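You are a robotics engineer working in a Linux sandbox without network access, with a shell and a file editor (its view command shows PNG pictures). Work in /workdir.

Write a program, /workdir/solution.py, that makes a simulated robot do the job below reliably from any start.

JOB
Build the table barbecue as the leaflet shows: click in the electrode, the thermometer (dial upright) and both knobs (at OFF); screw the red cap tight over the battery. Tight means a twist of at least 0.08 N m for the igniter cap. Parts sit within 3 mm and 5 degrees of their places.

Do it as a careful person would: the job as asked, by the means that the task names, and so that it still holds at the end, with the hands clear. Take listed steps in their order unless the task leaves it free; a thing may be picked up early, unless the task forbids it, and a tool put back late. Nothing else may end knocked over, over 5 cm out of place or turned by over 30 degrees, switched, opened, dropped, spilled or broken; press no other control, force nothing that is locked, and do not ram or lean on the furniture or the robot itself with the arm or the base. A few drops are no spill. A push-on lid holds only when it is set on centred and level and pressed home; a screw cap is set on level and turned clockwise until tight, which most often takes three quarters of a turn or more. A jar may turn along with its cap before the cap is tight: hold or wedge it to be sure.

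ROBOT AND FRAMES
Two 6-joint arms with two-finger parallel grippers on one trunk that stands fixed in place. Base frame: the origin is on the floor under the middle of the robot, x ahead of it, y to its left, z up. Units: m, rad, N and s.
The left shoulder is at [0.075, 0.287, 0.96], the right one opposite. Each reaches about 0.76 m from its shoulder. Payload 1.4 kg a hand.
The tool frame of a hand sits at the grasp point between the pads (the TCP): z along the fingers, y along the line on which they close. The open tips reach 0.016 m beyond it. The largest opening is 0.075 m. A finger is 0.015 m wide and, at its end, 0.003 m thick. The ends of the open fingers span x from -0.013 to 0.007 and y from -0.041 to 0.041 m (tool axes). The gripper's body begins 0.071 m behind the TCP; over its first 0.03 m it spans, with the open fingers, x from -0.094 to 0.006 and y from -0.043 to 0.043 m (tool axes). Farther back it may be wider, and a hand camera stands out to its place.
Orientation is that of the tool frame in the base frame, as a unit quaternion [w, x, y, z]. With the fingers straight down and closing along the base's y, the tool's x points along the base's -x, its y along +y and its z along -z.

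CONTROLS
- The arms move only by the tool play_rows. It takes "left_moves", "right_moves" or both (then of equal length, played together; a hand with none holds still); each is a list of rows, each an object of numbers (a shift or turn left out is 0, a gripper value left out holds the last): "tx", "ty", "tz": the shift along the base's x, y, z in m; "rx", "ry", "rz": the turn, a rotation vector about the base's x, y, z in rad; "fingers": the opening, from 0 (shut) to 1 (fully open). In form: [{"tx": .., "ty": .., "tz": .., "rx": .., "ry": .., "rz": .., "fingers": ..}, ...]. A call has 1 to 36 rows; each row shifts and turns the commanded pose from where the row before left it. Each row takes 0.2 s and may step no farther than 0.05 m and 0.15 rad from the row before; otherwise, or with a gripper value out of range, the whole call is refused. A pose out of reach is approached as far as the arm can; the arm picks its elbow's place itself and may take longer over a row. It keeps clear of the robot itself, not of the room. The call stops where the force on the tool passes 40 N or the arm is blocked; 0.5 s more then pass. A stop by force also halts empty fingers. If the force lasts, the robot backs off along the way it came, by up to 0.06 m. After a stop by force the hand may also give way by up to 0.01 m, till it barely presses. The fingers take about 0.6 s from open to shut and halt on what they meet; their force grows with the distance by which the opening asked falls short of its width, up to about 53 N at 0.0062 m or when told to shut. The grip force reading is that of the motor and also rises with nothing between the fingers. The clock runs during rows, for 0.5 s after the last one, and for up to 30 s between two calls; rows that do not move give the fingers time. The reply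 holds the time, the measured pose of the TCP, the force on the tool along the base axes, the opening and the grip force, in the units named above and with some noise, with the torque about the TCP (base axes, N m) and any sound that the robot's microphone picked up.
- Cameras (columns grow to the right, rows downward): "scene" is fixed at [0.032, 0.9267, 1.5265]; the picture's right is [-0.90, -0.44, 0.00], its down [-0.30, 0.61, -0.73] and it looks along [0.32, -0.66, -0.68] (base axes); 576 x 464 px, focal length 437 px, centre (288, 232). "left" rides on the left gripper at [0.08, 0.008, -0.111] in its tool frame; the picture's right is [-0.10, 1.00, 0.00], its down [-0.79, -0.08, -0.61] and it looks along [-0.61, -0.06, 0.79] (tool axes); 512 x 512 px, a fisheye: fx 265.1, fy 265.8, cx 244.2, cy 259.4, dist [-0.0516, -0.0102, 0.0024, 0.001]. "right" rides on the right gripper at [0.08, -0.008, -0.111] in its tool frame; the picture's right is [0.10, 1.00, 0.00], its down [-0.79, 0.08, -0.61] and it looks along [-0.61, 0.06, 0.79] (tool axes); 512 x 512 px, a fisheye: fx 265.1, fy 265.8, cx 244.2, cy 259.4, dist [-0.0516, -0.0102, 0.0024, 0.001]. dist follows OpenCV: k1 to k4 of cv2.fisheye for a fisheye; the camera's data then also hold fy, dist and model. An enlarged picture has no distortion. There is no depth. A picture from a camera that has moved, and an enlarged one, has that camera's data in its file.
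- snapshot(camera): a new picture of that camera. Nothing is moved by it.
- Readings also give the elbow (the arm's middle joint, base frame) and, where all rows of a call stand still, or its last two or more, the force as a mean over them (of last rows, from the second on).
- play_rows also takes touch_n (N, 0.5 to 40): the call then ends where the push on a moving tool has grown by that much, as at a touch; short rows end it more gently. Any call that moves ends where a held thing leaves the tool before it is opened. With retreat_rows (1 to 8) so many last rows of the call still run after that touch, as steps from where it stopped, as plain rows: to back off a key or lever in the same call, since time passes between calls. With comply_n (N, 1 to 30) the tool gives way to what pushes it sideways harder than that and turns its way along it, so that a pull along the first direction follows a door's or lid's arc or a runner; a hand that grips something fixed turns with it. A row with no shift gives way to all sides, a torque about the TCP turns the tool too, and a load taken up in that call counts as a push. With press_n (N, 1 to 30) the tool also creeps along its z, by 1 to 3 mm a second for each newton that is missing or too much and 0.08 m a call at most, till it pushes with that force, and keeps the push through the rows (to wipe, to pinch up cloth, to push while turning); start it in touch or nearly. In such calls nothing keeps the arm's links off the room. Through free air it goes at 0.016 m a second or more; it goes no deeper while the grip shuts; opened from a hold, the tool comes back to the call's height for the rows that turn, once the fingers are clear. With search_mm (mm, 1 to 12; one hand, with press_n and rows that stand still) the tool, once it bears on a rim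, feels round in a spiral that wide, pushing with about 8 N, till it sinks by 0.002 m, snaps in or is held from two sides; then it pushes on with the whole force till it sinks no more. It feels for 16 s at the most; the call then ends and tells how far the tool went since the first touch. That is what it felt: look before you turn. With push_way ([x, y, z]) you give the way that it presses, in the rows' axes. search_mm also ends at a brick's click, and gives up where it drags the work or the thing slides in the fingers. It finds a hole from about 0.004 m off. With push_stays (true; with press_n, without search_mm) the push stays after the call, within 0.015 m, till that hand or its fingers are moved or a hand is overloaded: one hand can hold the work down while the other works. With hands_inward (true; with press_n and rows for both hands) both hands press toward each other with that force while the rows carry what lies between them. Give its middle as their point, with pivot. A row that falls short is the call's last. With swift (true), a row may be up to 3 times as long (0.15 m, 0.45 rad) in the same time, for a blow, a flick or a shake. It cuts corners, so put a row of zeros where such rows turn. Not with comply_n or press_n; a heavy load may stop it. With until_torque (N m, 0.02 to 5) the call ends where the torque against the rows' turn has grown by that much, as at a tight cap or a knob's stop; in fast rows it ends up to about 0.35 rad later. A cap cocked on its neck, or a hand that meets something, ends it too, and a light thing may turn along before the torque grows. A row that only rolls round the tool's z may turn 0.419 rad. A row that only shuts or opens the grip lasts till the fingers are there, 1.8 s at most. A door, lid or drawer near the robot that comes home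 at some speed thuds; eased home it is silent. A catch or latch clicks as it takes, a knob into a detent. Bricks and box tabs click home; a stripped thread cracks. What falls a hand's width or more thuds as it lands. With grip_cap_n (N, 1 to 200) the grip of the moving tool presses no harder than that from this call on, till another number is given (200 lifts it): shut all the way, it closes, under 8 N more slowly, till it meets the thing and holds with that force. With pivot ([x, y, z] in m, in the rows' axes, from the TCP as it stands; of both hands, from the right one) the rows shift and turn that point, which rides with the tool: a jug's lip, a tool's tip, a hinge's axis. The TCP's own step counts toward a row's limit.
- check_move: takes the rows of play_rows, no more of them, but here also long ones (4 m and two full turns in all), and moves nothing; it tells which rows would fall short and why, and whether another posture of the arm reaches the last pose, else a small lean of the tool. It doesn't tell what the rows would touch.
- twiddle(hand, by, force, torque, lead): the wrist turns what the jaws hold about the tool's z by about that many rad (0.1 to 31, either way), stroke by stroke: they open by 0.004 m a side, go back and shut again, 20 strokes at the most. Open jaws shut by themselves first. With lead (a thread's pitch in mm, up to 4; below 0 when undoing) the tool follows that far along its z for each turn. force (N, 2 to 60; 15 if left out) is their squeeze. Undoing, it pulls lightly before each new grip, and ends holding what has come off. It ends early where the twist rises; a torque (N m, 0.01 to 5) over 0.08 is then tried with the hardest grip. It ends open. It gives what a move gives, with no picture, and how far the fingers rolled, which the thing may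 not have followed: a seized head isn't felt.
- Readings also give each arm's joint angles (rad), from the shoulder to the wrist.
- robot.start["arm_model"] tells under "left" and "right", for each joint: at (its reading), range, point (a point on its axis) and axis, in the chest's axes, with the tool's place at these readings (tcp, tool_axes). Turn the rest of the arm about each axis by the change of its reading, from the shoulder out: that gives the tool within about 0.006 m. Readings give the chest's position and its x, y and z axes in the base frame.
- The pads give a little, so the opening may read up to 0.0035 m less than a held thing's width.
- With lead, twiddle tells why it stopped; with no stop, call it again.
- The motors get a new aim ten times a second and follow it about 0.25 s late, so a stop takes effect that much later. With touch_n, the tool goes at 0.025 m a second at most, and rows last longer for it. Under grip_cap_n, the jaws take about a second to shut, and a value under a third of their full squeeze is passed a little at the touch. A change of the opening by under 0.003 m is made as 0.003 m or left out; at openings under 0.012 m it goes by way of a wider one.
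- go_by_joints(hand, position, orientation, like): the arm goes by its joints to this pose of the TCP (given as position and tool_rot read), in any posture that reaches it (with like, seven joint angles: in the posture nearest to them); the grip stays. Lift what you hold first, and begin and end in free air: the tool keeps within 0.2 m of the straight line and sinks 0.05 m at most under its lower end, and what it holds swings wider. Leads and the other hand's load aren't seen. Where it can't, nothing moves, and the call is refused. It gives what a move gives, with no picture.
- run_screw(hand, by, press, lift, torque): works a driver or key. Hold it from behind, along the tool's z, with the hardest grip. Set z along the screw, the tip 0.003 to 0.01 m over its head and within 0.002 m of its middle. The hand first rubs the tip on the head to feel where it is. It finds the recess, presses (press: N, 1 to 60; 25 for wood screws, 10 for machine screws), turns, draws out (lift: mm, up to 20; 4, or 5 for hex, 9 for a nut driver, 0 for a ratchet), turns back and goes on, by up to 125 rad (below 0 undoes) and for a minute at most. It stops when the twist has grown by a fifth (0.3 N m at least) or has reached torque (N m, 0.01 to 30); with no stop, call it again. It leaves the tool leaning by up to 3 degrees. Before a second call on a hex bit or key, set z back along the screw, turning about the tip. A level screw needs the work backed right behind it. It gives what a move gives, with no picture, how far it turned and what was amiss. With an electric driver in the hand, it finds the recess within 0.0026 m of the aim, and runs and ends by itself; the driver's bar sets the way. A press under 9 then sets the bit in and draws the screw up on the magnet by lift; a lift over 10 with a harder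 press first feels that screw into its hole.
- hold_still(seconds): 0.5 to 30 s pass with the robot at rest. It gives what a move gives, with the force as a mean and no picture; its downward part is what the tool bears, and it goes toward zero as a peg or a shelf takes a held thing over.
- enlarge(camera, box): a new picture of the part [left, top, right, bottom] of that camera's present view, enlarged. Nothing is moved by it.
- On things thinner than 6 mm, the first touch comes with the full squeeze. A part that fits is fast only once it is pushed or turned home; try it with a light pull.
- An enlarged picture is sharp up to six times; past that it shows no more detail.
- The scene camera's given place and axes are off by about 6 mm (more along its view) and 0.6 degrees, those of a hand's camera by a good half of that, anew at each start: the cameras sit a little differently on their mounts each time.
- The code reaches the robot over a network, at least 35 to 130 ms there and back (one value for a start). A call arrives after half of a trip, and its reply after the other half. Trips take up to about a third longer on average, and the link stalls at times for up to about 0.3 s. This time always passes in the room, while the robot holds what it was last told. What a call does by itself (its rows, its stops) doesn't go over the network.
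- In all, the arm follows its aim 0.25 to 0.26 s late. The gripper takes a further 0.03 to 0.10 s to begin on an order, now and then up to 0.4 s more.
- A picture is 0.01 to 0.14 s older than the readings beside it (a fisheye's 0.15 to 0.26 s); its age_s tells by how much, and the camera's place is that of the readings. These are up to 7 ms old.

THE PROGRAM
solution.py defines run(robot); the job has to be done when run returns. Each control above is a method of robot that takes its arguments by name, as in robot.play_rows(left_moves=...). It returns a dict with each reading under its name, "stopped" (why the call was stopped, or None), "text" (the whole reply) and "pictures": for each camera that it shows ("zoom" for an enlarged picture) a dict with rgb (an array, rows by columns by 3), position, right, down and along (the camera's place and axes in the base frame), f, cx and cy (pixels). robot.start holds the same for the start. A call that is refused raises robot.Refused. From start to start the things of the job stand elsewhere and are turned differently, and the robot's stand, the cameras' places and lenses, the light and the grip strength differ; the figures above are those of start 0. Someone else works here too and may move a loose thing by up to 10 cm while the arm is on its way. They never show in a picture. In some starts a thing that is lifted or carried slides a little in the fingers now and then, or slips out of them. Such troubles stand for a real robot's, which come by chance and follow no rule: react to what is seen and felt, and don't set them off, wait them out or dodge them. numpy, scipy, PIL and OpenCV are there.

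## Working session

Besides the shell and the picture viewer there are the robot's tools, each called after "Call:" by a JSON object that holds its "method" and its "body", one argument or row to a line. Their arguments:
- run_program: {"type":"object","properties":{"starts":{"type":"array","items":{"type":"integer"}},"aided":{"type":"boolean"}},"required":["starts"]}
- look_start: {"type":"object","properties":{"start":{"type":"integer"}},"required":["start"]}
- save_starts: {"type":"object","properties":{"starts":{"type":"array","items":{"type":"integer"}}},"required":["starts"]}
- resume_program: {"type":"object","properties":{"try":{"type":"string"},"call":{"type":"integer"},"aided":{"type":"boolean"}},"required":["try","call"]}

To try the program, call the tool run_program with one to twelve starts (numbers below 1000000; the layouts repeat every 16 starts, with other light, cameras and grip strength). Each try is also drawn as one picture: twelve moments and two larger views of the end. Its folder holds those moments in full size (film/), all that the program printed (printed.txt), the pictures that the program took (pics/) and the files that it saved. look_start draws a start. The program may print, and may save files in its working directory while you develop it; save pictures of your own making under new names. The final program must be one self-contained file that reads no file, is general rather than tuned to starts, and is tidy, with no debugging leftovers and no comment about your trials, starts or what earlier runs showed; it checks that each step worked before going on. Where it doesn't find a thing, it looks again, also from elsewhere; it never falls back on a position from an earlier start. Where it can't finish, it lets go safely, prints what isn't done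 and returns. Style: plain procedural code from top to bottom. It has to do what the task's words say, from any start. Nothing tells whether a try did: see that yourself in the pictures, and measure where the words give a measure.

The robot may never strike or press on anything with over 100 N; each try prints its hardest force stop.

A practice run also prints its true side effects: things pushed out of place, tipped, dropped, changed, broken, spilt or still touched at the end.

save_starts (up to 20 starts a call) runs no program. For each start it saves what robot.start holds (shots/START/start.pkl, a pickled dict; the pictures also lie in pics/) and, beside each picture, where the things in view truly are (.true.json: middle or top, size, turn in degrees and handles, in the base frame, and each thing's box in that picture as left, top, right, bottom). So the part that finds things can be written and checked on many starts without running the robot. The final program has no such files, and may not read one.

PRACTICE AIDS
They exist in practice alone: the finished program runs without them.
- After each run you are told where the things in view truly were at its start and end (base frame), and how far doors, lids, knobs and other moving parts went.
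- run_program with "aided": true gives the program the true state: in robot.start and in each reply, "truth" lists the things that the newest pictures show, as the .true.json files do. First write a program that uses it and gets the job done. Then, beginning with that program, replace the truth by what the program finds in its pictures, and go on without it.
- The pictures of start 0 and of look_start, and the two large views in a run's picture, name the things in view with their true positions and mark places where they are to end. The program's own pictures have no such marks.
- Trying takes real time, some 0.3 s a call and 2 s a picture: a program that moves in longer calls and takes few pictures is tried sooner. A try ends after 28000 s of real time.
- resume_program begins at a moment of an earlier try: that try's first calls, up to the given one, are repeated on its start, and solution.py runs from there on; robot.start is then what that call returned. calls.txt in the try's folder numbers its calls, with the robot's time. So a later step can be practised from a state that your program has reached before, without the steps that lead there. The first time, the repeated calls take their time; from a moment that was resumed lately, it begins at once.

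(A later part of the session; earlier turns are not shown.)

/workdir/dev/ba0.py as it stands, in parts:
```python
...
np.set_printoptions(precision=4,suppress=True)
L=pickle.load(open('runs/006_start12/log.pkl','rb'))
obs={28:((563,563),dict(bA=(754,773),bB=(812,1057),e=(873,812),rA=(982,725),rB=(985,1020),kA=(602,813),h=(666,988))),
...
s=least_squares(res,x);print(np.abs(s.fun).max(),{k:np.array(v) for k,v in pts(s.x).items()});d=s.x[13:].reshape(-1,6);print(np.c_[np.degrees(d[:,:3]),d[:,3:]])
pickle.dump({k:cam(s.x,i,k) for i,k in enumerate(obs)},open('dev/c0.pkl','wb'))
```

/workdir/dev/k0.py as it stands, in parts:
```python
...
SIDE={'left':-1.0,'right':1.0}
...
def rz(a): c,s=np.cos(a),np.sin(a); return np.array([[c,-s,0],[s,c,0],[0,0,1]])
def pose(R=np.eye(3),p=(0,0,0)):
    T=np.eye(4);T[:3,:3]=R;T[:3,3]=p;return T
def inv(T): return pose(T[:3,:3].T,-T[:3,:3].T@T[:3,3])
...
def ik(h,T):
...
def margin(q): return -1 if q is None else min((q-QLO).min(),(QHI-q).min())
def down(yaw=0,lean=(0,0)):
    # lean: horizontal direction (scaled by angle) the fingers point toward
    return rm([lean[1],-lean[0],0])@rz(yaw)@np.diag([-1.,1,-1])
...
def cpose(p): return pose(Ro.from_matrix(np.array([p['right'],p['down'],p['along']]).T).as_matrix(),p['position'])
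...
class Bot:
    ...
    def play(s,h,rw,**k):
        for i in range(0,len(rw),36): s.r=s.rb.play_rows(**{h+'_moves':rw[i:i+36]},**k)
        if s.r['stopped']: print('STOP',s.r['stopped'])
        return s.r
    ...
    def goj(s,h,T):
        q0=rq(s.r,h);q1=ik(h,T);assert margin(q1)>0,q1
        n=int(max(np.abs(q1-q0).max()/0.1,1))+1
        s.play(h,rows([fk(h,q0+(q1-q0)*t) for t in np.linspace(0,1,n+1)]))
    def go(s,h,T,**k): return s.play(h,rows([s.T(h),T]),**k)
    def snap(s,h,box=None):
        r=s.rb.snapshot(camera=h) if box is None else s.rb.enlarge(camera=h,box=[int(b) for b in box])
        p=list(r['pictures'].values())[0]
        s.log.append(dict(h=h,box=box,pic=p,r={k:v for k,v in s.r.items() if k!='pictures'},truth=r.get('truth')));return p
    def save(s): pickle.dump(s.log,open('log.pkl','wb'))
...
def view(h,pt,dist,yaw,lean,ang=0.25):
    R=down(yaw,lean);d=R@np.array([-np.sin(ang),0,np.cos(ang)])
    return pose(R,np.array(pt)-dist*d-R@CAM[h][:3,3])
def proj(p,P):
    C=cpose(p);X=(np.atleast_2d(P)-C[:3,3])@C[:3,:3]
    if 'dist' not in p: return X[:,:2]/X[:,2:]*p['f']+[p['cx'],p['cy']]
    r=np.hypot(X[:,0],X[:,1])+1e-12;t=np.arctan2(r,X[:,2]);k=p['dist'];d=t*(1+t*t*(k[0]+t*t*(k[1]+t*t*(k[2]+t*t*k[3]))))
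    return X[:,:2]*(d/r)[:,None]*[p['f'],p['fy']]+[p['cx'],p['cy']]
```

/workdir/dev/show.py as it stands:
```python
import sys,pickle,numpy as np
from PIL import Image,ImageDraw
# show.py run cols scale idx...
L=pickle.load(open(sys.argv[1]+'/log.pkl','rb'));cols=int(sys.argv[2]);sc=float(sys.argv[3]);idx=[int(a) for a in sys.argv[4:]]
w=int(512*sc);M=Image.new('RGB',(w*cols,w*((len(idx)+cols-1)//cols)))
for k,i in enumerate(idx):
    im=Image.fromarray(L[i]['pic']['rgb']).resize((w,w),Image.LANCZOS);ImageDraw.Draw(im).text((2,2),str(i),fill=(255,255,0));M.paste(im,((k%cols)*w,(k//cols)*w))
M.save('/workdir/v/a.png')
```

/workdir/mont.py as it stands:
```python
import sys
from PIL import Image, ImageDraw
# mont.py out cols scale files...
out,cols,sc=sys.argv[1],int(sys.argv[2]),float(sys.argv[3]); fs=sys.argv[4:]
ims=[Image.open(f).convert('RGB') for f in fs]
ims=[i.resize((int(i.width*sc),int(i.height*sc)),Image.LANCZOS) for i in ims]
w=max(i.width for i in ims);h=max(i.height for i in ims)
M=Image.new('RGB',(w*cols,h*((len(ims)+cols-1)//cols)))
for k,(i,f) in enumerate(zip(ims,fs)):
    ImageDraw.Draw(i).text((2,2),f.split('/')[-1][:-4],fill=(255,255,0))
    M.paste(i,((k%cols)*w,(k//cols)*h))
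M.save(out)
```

View /workdir/v/a.png

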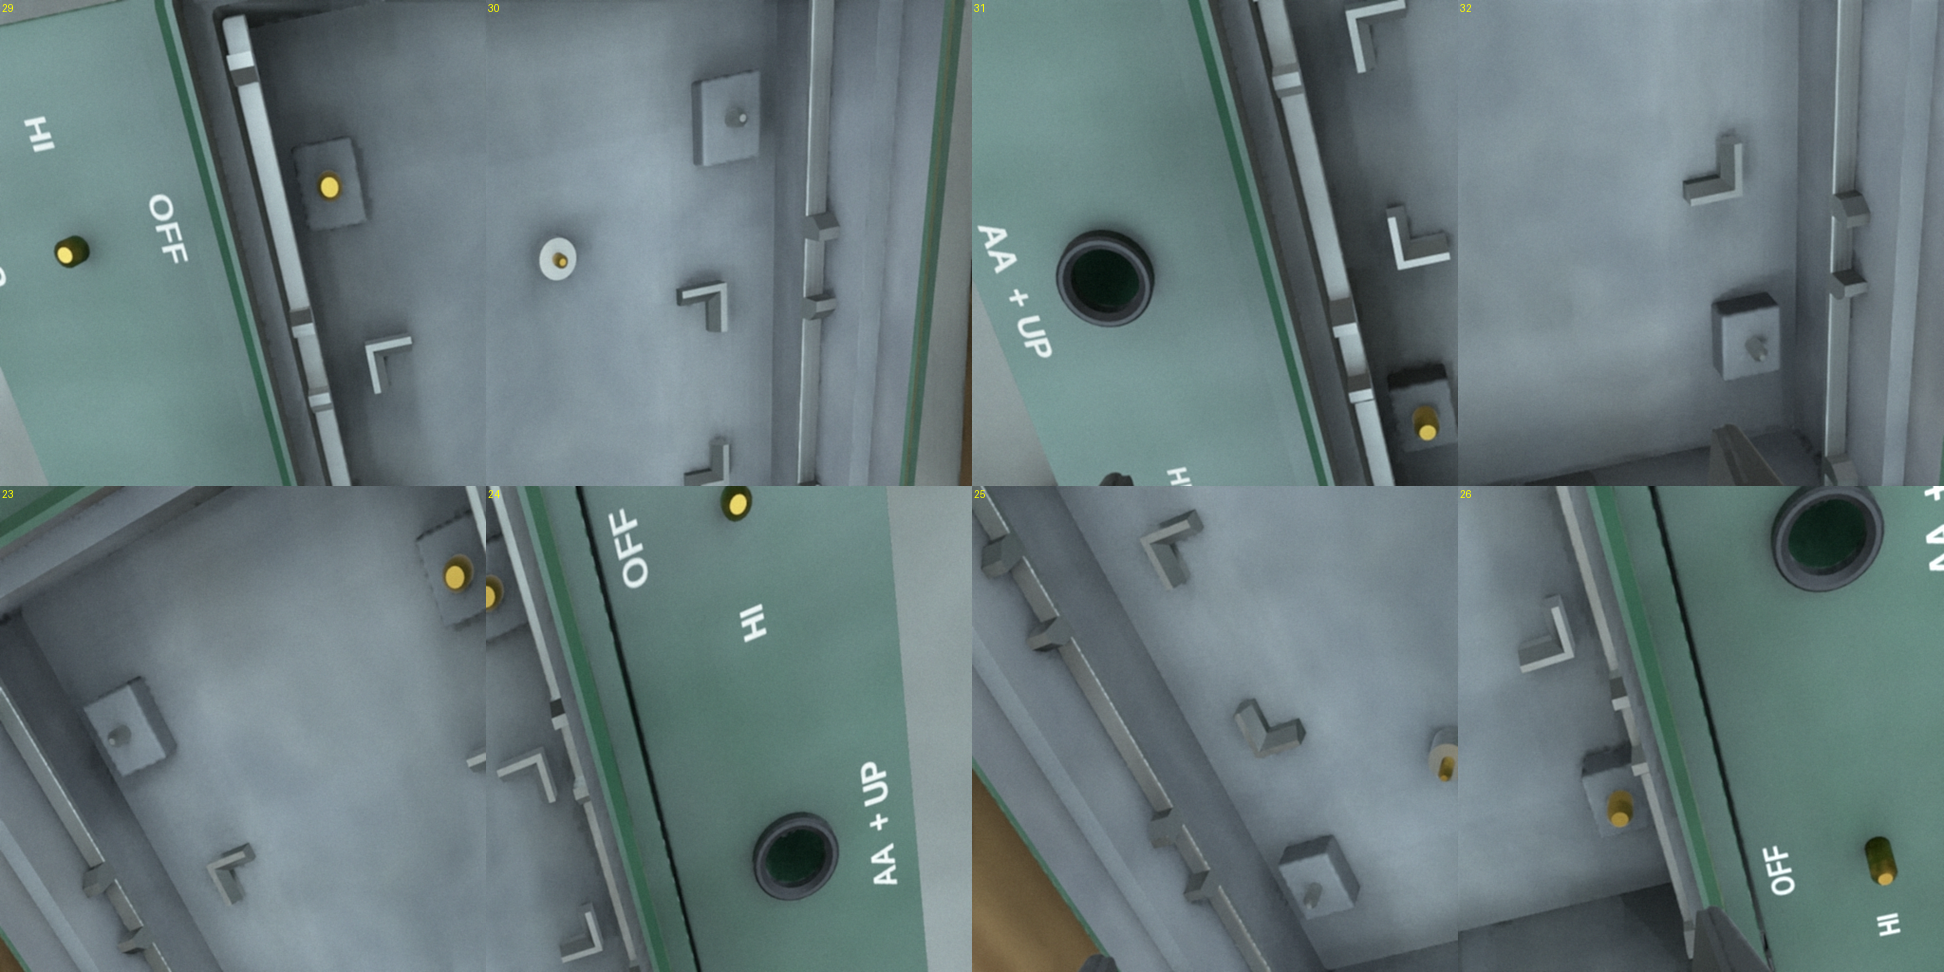

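```bash
cd /workdir; cat > solution.py <<'E'
import sys; sys.path.insert(0,'/workdir/dev')
from k0 import *
def run(robot):
    b=Bot(robot);t0=time.time()
    th=robot.start['truth']
    def zoom(h,p,c,rad):
        u=proj(p,c)[0];w=rad/np.linalg.norm(c-p['position'])*265+12
        b.snap(h,[u[0]-w,u[1]-w,u[0]+w,u[1]+w])
    for h in ('right','left'):
      seen=set()
      for t in th:
        n=t['name'];c=np.array(t['centre'])
        if n in seen or n=='barbecue firebox' or (c[1]>0.05)!=(h=='left'): continue
        if n=='igniter battery' and c[0]>0.6: continue
        seen.add(n);rad=max(t['size'])*0.55;d=0.2+rad*1.1 if rad>0.03 else 0.2
        k=0
        for yaw,lean in [(0,(0.3,0)),(1.4,(0.1,0.2)),(-1.4,(0.1,-0.2)),(0,(-0.2,0)),(0,(0.7,0.4)),(0,(0.7,-0.4)),(0.7,(0.5,0))]:
            T=view(h,c,d,yaw,lean,0.4)
            if margin(ik(h,T))<0.03 or T[2,3]<t['foot_top_z'][1]+0.035 or T[0,3]<0.25 or (h=='left' and T[2,3]<0.89 and abs(T[1,3]-0.21)<0.23 and T[0,3]>0.25): continue
            b.goj(h,T);b.go(h,T);p=b.snap(h);zoom(h,p,c,rad);print(n,len(b.log)-1,end='; ');k+=1
            if k==4: break
        T=b.T(h);T[2,3]+=0.07;b.go(h,T)
      b.goj(h,pose(down(),[0.3,-0.3*SIDE[h],0.98]))
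    b.save()
E

```

```text
(no output)
```

Call:
{"method": "run_program", "body": {
  "starts": [0,7],
  "aided": true
}}

```text
start 0: the program crashed; ended at 41 s after 38 calls; force stops 0; side effects: none; picture: runs/007_start0/film.png
truly, at the start (base frame, m): barbecue firebox middle [0.48, 0.206, 0.799], turned -94.0 degrees; foil grease cup middle [0.301, 0.087, 0.751], turned 5.0 degrees; burner tube middle [0.53, -0.197, 0.751], turned -92.0 degrees; burner tube middle [0.567, -0.254, 0.751], turned 107.0 degrees; flame tent middle [0.5, 0.009, 0.751], turned -85.0 degrees; flame tent middle [0.536, -0.068, 0.751], turned -87.0 degrees; flame tent middle [0.54, -0.139, 0.751], turned -90.0 degrees; half grate middle [0.363, 0.603, 0.747], turned -91.0 degrees; half grate middle [0.363, 0.453, 0.747], turned -90.0 degrees; igniter battery middle [0.724, -0.151, 0.765], turned -59.0 degrees; barbecue hood middle [0.61, 0.551, 0.793], turned -173.0 degrees; spark electrode middle [0.283, -0.042, 0.746], turned 0.0 degrees; burner knob middle [0.296, -0.149, 0.752], turned 119.0 degrees; burner knob middle [0.34, -0.254, 0.752], turned -6.0 degrees; igniter cap middle [0.275, -0.263, 0.752], turned 27.0 degrees; hood thermometer middle [0.361, -0.165, 0.76], turned -97.0 degrees
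truly, at the end (base frame, m): barbecue firebox middle [0.48, 0.206, 0.799], turned -94.0 degrees; foil grease cup middle [0.301, 0.087, 0.751], turned 5.0 degrees; burner tube middle [0.53, -0.197, 0.751], turned -92.0 degrees; burner tube middle [0.567, -0.254, 0.751], turned 107.0 degrees; flame tent middle [0.5, 0.009, 0.751], turned -85.0 degrees; flame tent middle [0.536, -0.068, 0.751], turned -87.0 degrees; flame tent middle [0.54, -0.139, 0.751], turned -90.0 degrees; half grate middle [0.363, 0.603, 0.747], turned -91.0 degrees; half grate middle [0.363, 0.453, 0.747], turned -90.0 degrees; igniter battery middle [0.724, -0.151, 0.765], turned -59.0 degrees; barbecue hood middle [0.61, 0.551, 0.793], turned -173.0 degrees; spark electrode middle [0.283, -0.042, 0.746], turned 0.0 degrees; burner knob middle [0.296, -0.149, 0.752], turned 119.0 degrees; burner knob middle [0.34, -0.254, 0.752], turned -6.0 degrees; igniter cap middle [0.275, -0.263, 0.752], turned 27.0 degrees; hood thermometer middle [0.361, -0.165, 0.76], turned -97.0 degrees
burner tube 1; burner tube 3; burner tube 5; burner tube 7; flame tent 9; flame tent 11; flame tent 13; flame tent 15; Traceback (most recent call last):
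  File "<frozen runpy>", line 203, in _run_module_as_main
  File "<frozen runpy>", line 88, in _run_code
  File "solution.py", line 20, in run
    b.goj(h,T);b.go(h,T);p=b.snap(h);zoom(h,p,c,rad);print(n,len(b.log)-1,end='; ');k+=1
                                     ~~~~^^^^^^^^^^^
  File "solution.py", line 8, in zoom
    b.snap(h,[u[0]-w,u[1]-w,u[0]+w,u[1]+w])
    ~~~~~~^^^^^^^^^^^^^^^^^^^^^^^^^^^^^^^^^
  File "/workdir/dev/k0.py", line 57, in snap
    r=s.rb.snapshot(camera=h) if box is None else s.rb.enlarge(camera=h,box=[int(b) for b in box])
                                                  ~~~~~~~~~~~~^^^^^^^^^^^^^^^^^^^^^^^^^^^^^^^^^^^^
           ~~~~~~~~~~~~^^
Refused: -64 is not a number from 0 to 512

start 7: the program ran to its end; ended at 179 s after 164 calls; force stops 0; side effects: none; picture: runs/007_start7/film.png
truly, at the start (base frame, m): barbecue firebox middle [0.445, 0.206, 0.799], turned -89.0 degrees; foil grease cup middle [0.317, -0.004, 0.751], turned -88.0 degrees; burner tube middle [0.392, -0.276, 0.751], turned -84.0 degrees; burner tube middle [0.583, -0.235, 0.751], turned 96.0 degrees; flame tent middle [0.514, 0.015, 0.751], turned -95.0 degrees; flame tent middle [0.585, -0.057, 0.751], turned -90.0 degrees; flame tent middle [0.592, -0.162, 0.751], turned -95.0 degrees; half grate middle [0.353, 0.588, 0.747], turned -90.0 degrees; half grate middle [0.353, 0.433, 0.747], turned -90.0 degrees; igniter battery middle [0.472, -0.165, 0.765], turned 23.0 degrees; barbecue hood middle [0.541, 0.505, 0.793], turned -90.0 degrees; spark electrode middle [0.385, -0.082, 0.746], turned -178.0 degrees; burner knob middle [0.303, -0.074, 0.752], turned -49.0 degrees; burner knob middle [0.272, -0.136, 0.752], turned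 -1.0 degrees; igniter cap middle [0.465, -0.211, 0.752], turned -9.0 degrees; hood thermometer middle [0.324, -0.199, 0.758], turned 179.0 degrees
truly, at the end (base frame, m): barbecue firebox middle [0.445, 0.206, 0.799], turned -89.0 degrees; foil grease cup middle [0.317, -0.004, 0.751], turned -88.0 degrees; burner tube middle [0.436, -0.258, 0.751], turned -85.0 degrees; burner tube middle [0.583, -0.235, 0.751], turned 96.0 degrees; flame tent middle [0.514, 0.015, 0.751], turned -95.0 degrees; flame tent middle [0.585, -0.057, 0.751], turned -90.0 degrees; flame tent middle [0.592, -0.162, 0.751], turned -95.0 degrees; half grate middle [0.353, 0.588, 0.747], turned -90.0 degrees; half grate middle [0.353, 0.433, 0.747], turned -90.0 degrees; igniter battery middle [0.472, -0.165, 0.765], turned 23.0 degrees; barbecue hood middle [0.541, 0.505, 0.793], turned -90.0 degrees; spark electrode middle [0.385, -0.082, 0.746], turned -178.0 degrees; burner knob middle [0.303, -0.074, 0.752], turned -49.0 degrees; burner knob middle [0.272, -0.136, 0.752], turned -1.0 degrees; igniter cap middle [0.465, -0.211, 0.752], turned -9.0 degrees; hood thermometer middle [0.324, -0.199, 0.758], turned 179.0 degrees
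foil grease cup 1; foil grease cup 3; foil grease cup 5; burner tube 7; burner tube 9; burner tube 11; burner tube 13; flame tent 15; flame tent 17; flame tent 19; flame tent 21; igniter battery 23; igniter battery 25; igniter battery 27; igniter battery 29; spark electrode 31; spark electrode 33; spark electrode 35; spark electrode 37; burner knob 39; burner knob 41; burner knob 43; burner knob 45; igniter cap 47; igniter cap 49; igniter cap 51; igniter cap 53; hood thermometer 55; hood thermometer 57; hood thermometer 59; hood thermometer 61; half grate 63; half grate 65; half grate 67; barbecue hood 69; barbecue hood 71; barbecue hood 73; barbecue hood 75;
```

```bash
cd /workdir; python3 dev/show.py runs/007_start7 5 0.75 1 3 5 7 9 11 13 15 17 19 23 25 31 33 35
```

```text
(no output)
```

View /workdir/v/a.png

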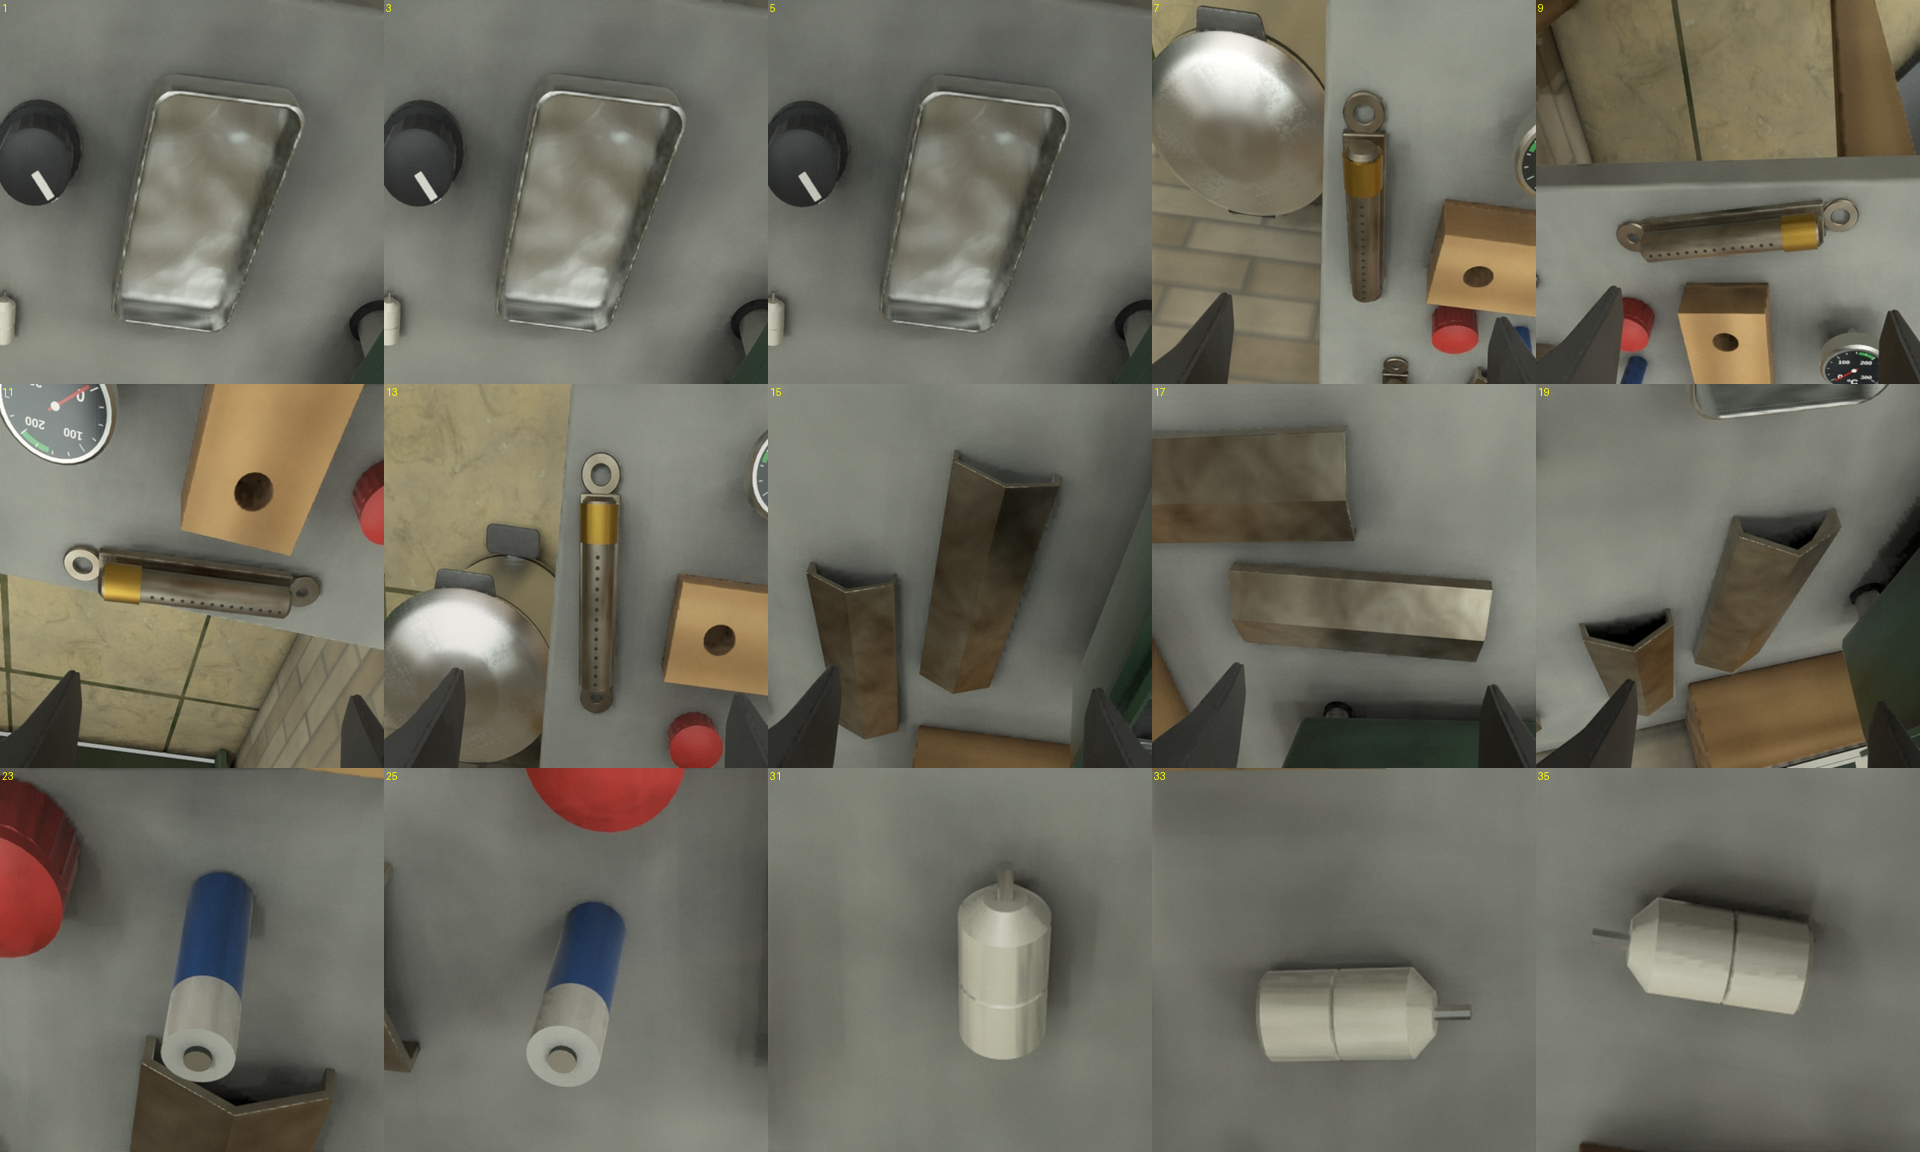

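```bash
cd /workdir; python3 dev/show.py runs/007_start7 5 0.75 39 41 45 47 49 55 57 61 63 65 67 69 71 73 75; cat runs/007_start7/calls.txt | sed -n 1,12p
```

```text
1 1.6 s play_rows
2 2.4 s play_rows
3 2.4 s snapshot
4 2.5 s enlarge
5 3.3 s play_rows
6 4.1 s play_rows
7 4.2 s snapshot
8 4.2 s enlarge
9 5.0 s play_rows
10 5.8 s play_rows
11 5.9 s snapshot
12 6.0 s enlarge
```

View /workdir/v/a.png

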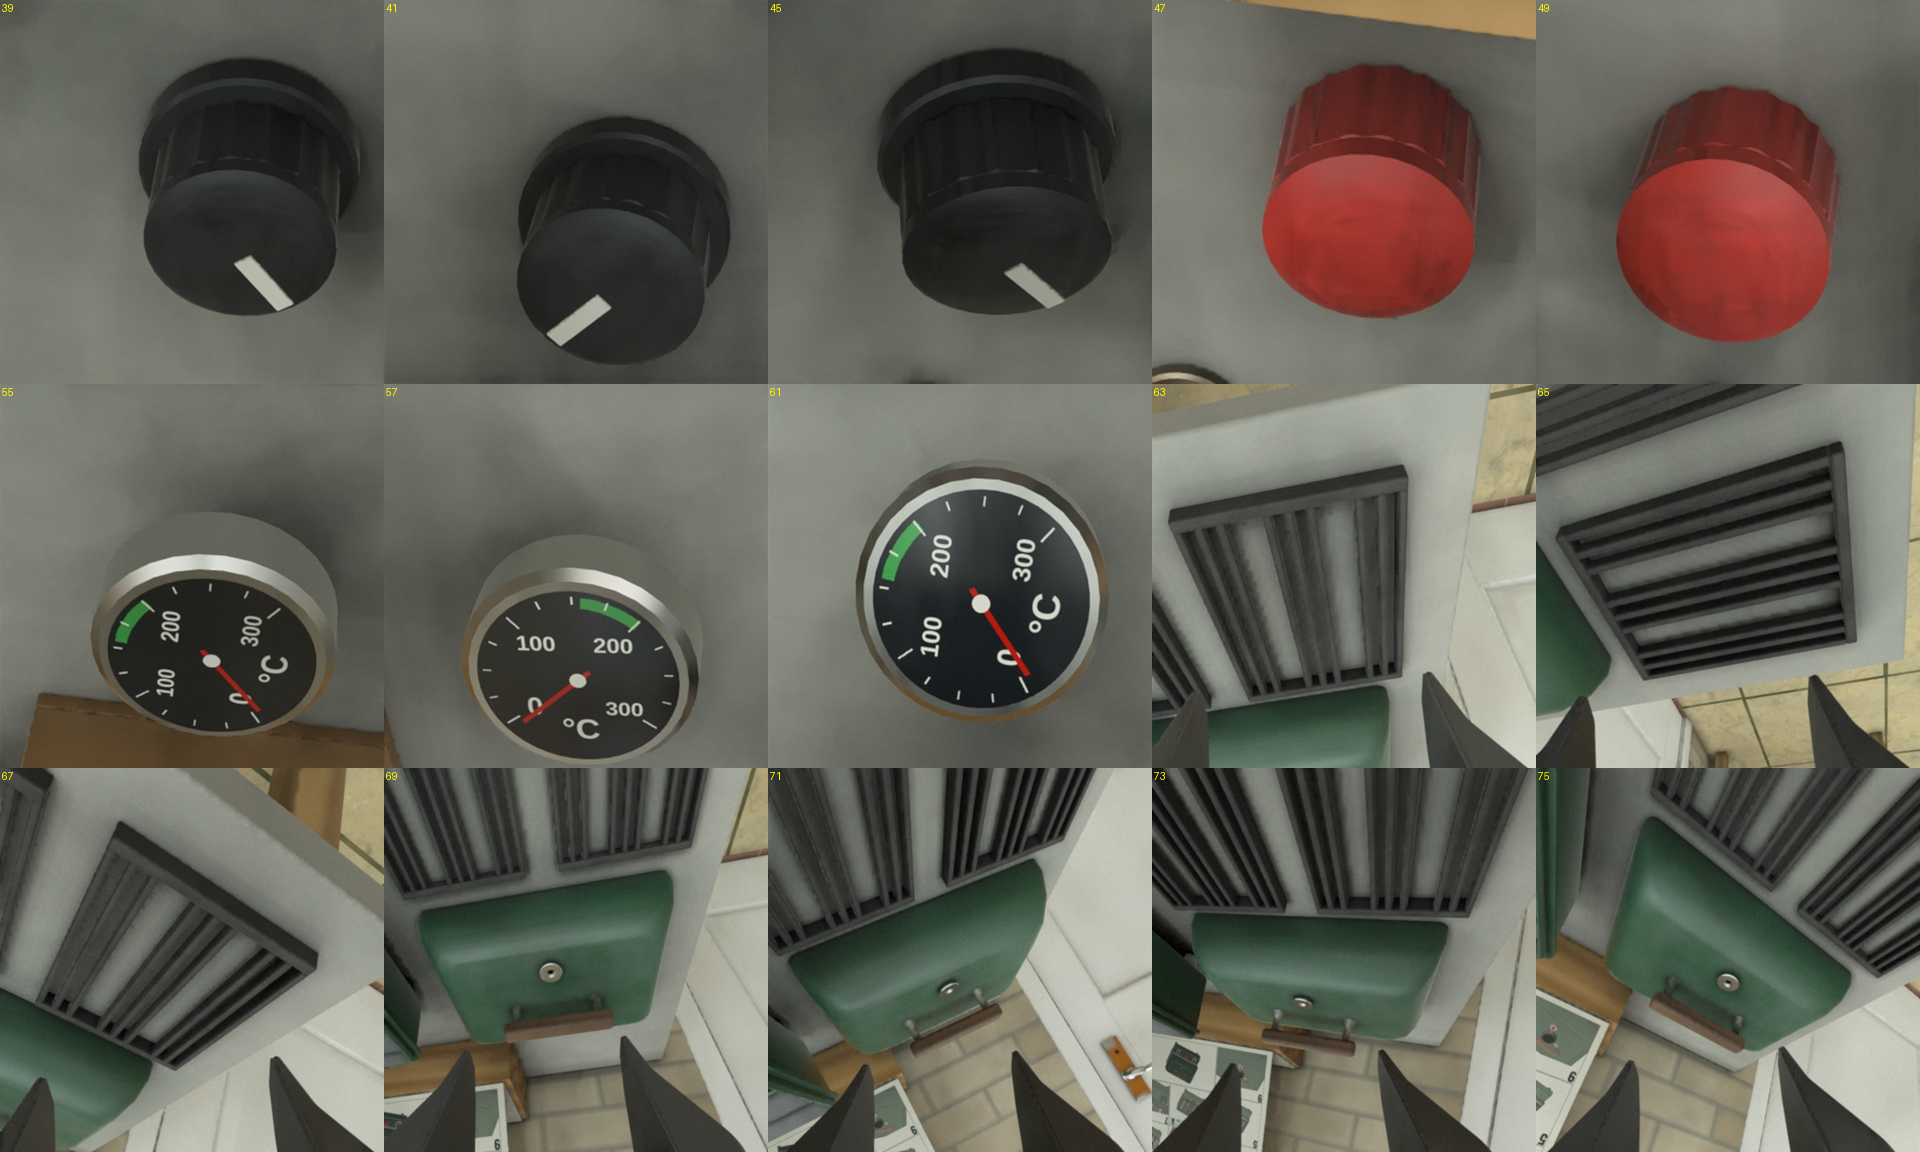

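```bash
cd /workdir
cat > dev/xs.py <<'E'
import sys; sys.path.insert(0,'/workdir/dev')
from k0 import *
L=pickle.load(open('runs/006_start12/log.pkl','rb'));C=pickle.load(open('dev/c0.pkl','rb'))
def sample(i,k,P):
    p=L[i]['pic'];c=C[k];X=(P-c[:3,3])@c[:3,:3];u=(X[...,:2]/X[...,2:]*p['f']+[p['cx']-.5,p['cy']-.5]).astype(np.float32)
    return cv2.remap(p['rgb'],u[...,0],u[...,1],cv2.INTER_CUBIC),(u>0).all(-1)&(u<511).all(-1)
def ortho(k,z,ext,s):
    x,y=np.meshgrid(np.arange(ext[0],ext[1],1/s),np.arange(ext[3],ext[2],-1/s));P=np.dstack([x,y+24,x*0+z])/1000
    im,_=sample(k,k,P)
    for i in range(k+1,k+5):
        a,m=sample(i,k,P);im[m]=a[m]
    for gx in range(-200,200,10):
        c=int((gx-ext[0])*s);r=int((ext[3]-gx)*s)
        for gy in range(-200,200,10): cv2.circle(im,(c,int((ext[3]-gy)*s)),1,(255,0,0) if gx%50==0 or gy%50==0 else (255,255,0),-1)
        if gx%20==0: cv2.putText(im,str(gx),(c-10,12),0,.4,(255,255,255));cv2.putText(im,str(gx),(0,r+4),0,.4,(255,255,255))
    return im
a=np.hstack([ortho(28,109,(-145,30,-150,110),4.5),ortho(28,42,(-130,30,-150,110),4.5)])
cv2.imwrite('v/a.png',a[...,::-1]);print({k:C[k][:3,3].round(3) for k in C})
E
python3 dev/xs.py
```

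```text
{28: array([-0.091, -0.019,  0.377]), 16: array([ 0.004, -0.115,  0.369]), 22: array([ 0.101, -0.076,  0.362]), 34: array([ 0.003, -0.098,  0.375]), 10: array([ 0.013, -0.182,  0.333])}
```

View /workdir/v/a.png

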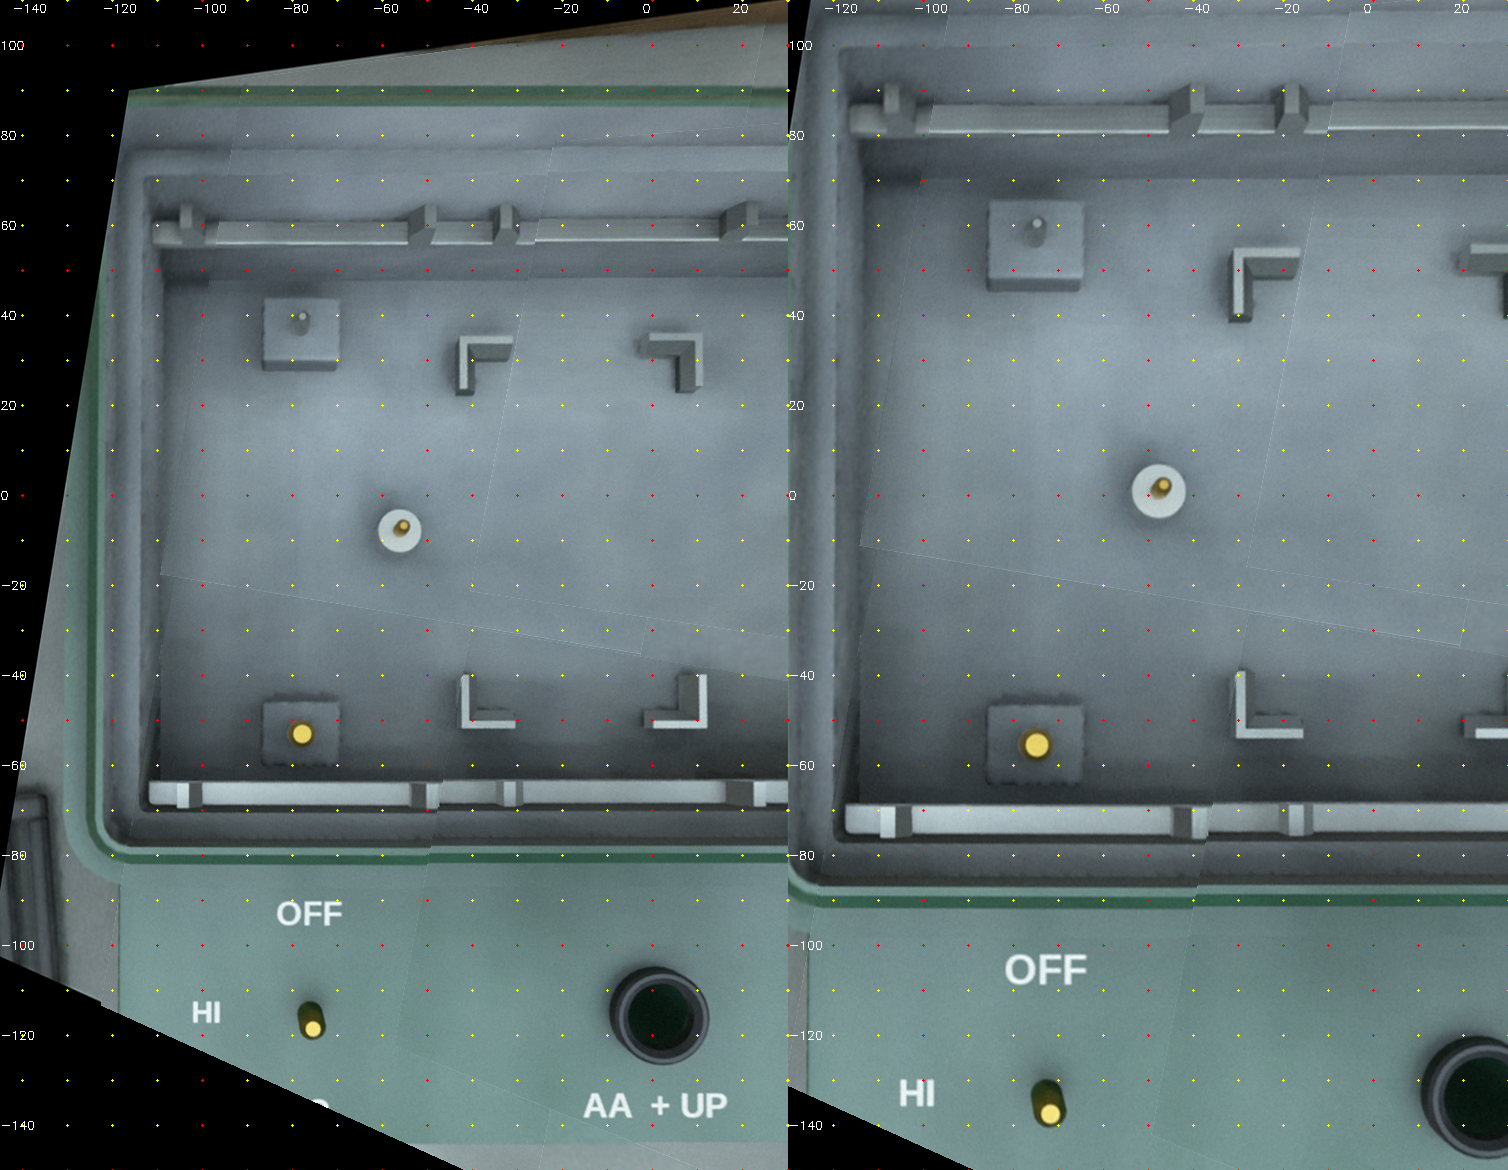

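```bash
cd /workdir; cat > dev/xs2.py <<'E'
exec(open('dev/xs.py').read().split("def ortho")[0])
def sec(axis,ext,s,along,views):
    a,z=np.meshgrid(np.arange(ext[0],ext[1],1/s),np.arange(ext[3],ext[2],-1/s));out=np.zeros(a.shape+(3,))
    for k,col in views:
        acc=np.zeros(a.shape+(3,));n=np.zeros(a.shape)
        for t in along:
            P=(np.dstack([t+0*a,a,z]) if axis=='y' else np.dstack([a,t+0*a,z]))/1037+[0,0.0267,0]
            im,m=sample(k,k,P);acc+=im*m[...,None];n+=m
        g=np.log(cv2.GaussianBlur(acc/np.maximum(n,1)[...,None],(0,0),1)+10);d=np.gradient(g,axis=1);g=np.linalg.norm(d,axis=2)
        mx=(g>=np.roll(g,1,1))&(g>=np.roll(g,-1,1))
        out+=(np.clip(g/0.03,0,1)**.7*mx*(g>0.004))[...,None]*col
    im=np.clip(out,0,255).astype(np.uint8)
    for gx in range(-200,200,10):
        c=int((gx-ext[0])*s);r=int((ext[3]-gx)*s)
        for gy in range(-200,200,10): cv2.circle(im,(c,int((ext[3]-gy)*s)),1,(255,255,255),-1)
        cv2.putText(im,str(gx),(c-10,12),0,.4,(255,255,255));cv2.putText(im,str(gx),(0,r+4),0,.4,(255,255,255))
    return im
R,G,B=np.array([255,0,0]),np.array([0,255,0]),np.array([60,60,255])
a=np.hstack([sec('y',(55,100,35,135),9,np.arange(-15,15,2),[(28,R),(16,G),(10,B)]),sec('y',(-155,-62,35,135),9,np.arange(40,55,1),[(28,R),(16,G),(10,B)]),sec('x',(-142,-105,35,135),9,np.arange(-25,5,2),[(28,R),(34,G),(10,B)])])
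cv2.imwrite('v/a.png',a[...,::-1])
E
python3 dev/xs2.py
```

```text
(no output)
```

View /workdir/v/a.png

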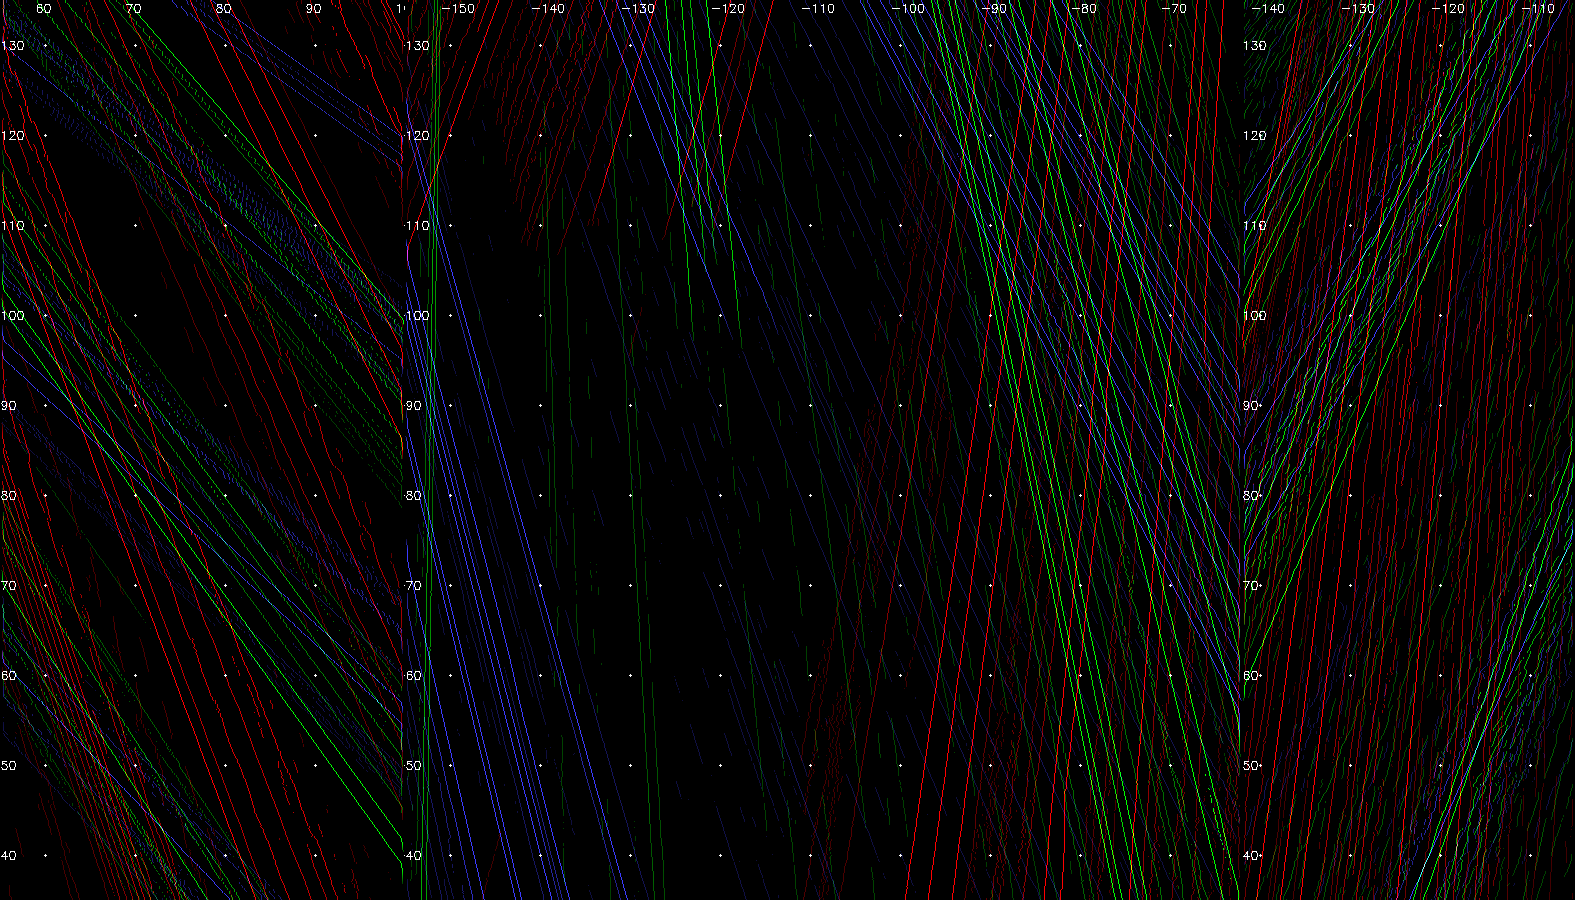

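```bash
cd /workdir; cat > solution.py <<'E'
import sys; sys.path.insert(0,'/workdir/dev')
from k0 import *
def run(robot):
    b=Bot(robot);rng=np.random.default_rng(1)
    t={t['name']:t for t in robot.start['truth']}['barbecue firebox']
    F=pose(rz(np.radians(t['yaw'])),t['centre'])@pose(p=[0,0.027,-0.059])
    W=lambda p:F[:3,:3]@np.array(p)/1000+F[:3,3]
    def zoom(h,p,c,rad):
        u=proj(p,c)[0];w=rad/np.linalg.norm(c-p['position'])*p['f']+3
        if min(u)-w>0 and max(u)+w<460: b.snap(h,[u[0]-w,u[1]-w,u[0]+w,u[1]+w])
    b.goj('left',pose(down(0.5),[0.22,0.5,0.98]))
    b.goj('right',pose(down(0),[0.25,-0.3,0.98]))
    for c in [(-125,-80,100),(125,80,100),(125,-80,100),(-125,80,100),(0,0,60),(0,-120,100)]: zoom('scene',robot.start['pictures']['scene'],W(c),0.085)
    print(len(b.log))
    for h,N in (('right',10),('left',22)):
        k=0
        while k<N:
            yaw=rng.uniform(-2.2,2.2);lean=rng.uniform(-.5,.9,2) if h=='left' else np.array([rng.uniform(0,.9),rng.uniform(0,1.1)])
            if h=='left': lean[1]=rng.uniform(-.7,.7)
            c=W([rng.uniform(-60,60),rng.uniform(-70,30),80])
            T=view(h,c,rng.uniform(.25,.36),yaw,lean,rng.uniform(.25,.45))
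            body=T@[-0.095,0,-0.07,1]
            if margin(ik(h,T))<0.05 or T[2,3]<0.92 or body[2]<0.92 or body[0]>F[0,3]+0.13 or T[0,3]<0.22: continue
            b.goj(h,T);b.play(h,[{}]*2);p=b.snap(h);print(h[0],len(b.log)-1,(inv(F)@cpose(p))[:3,3].round(2),end=';');k+=1
            zoom(h,p,c,0.1)
        b.goj(h,pose(down(),[0.25,-0.3*SIDE[h],0.98]))
    b.save()
E

```

```text
(no output)
```

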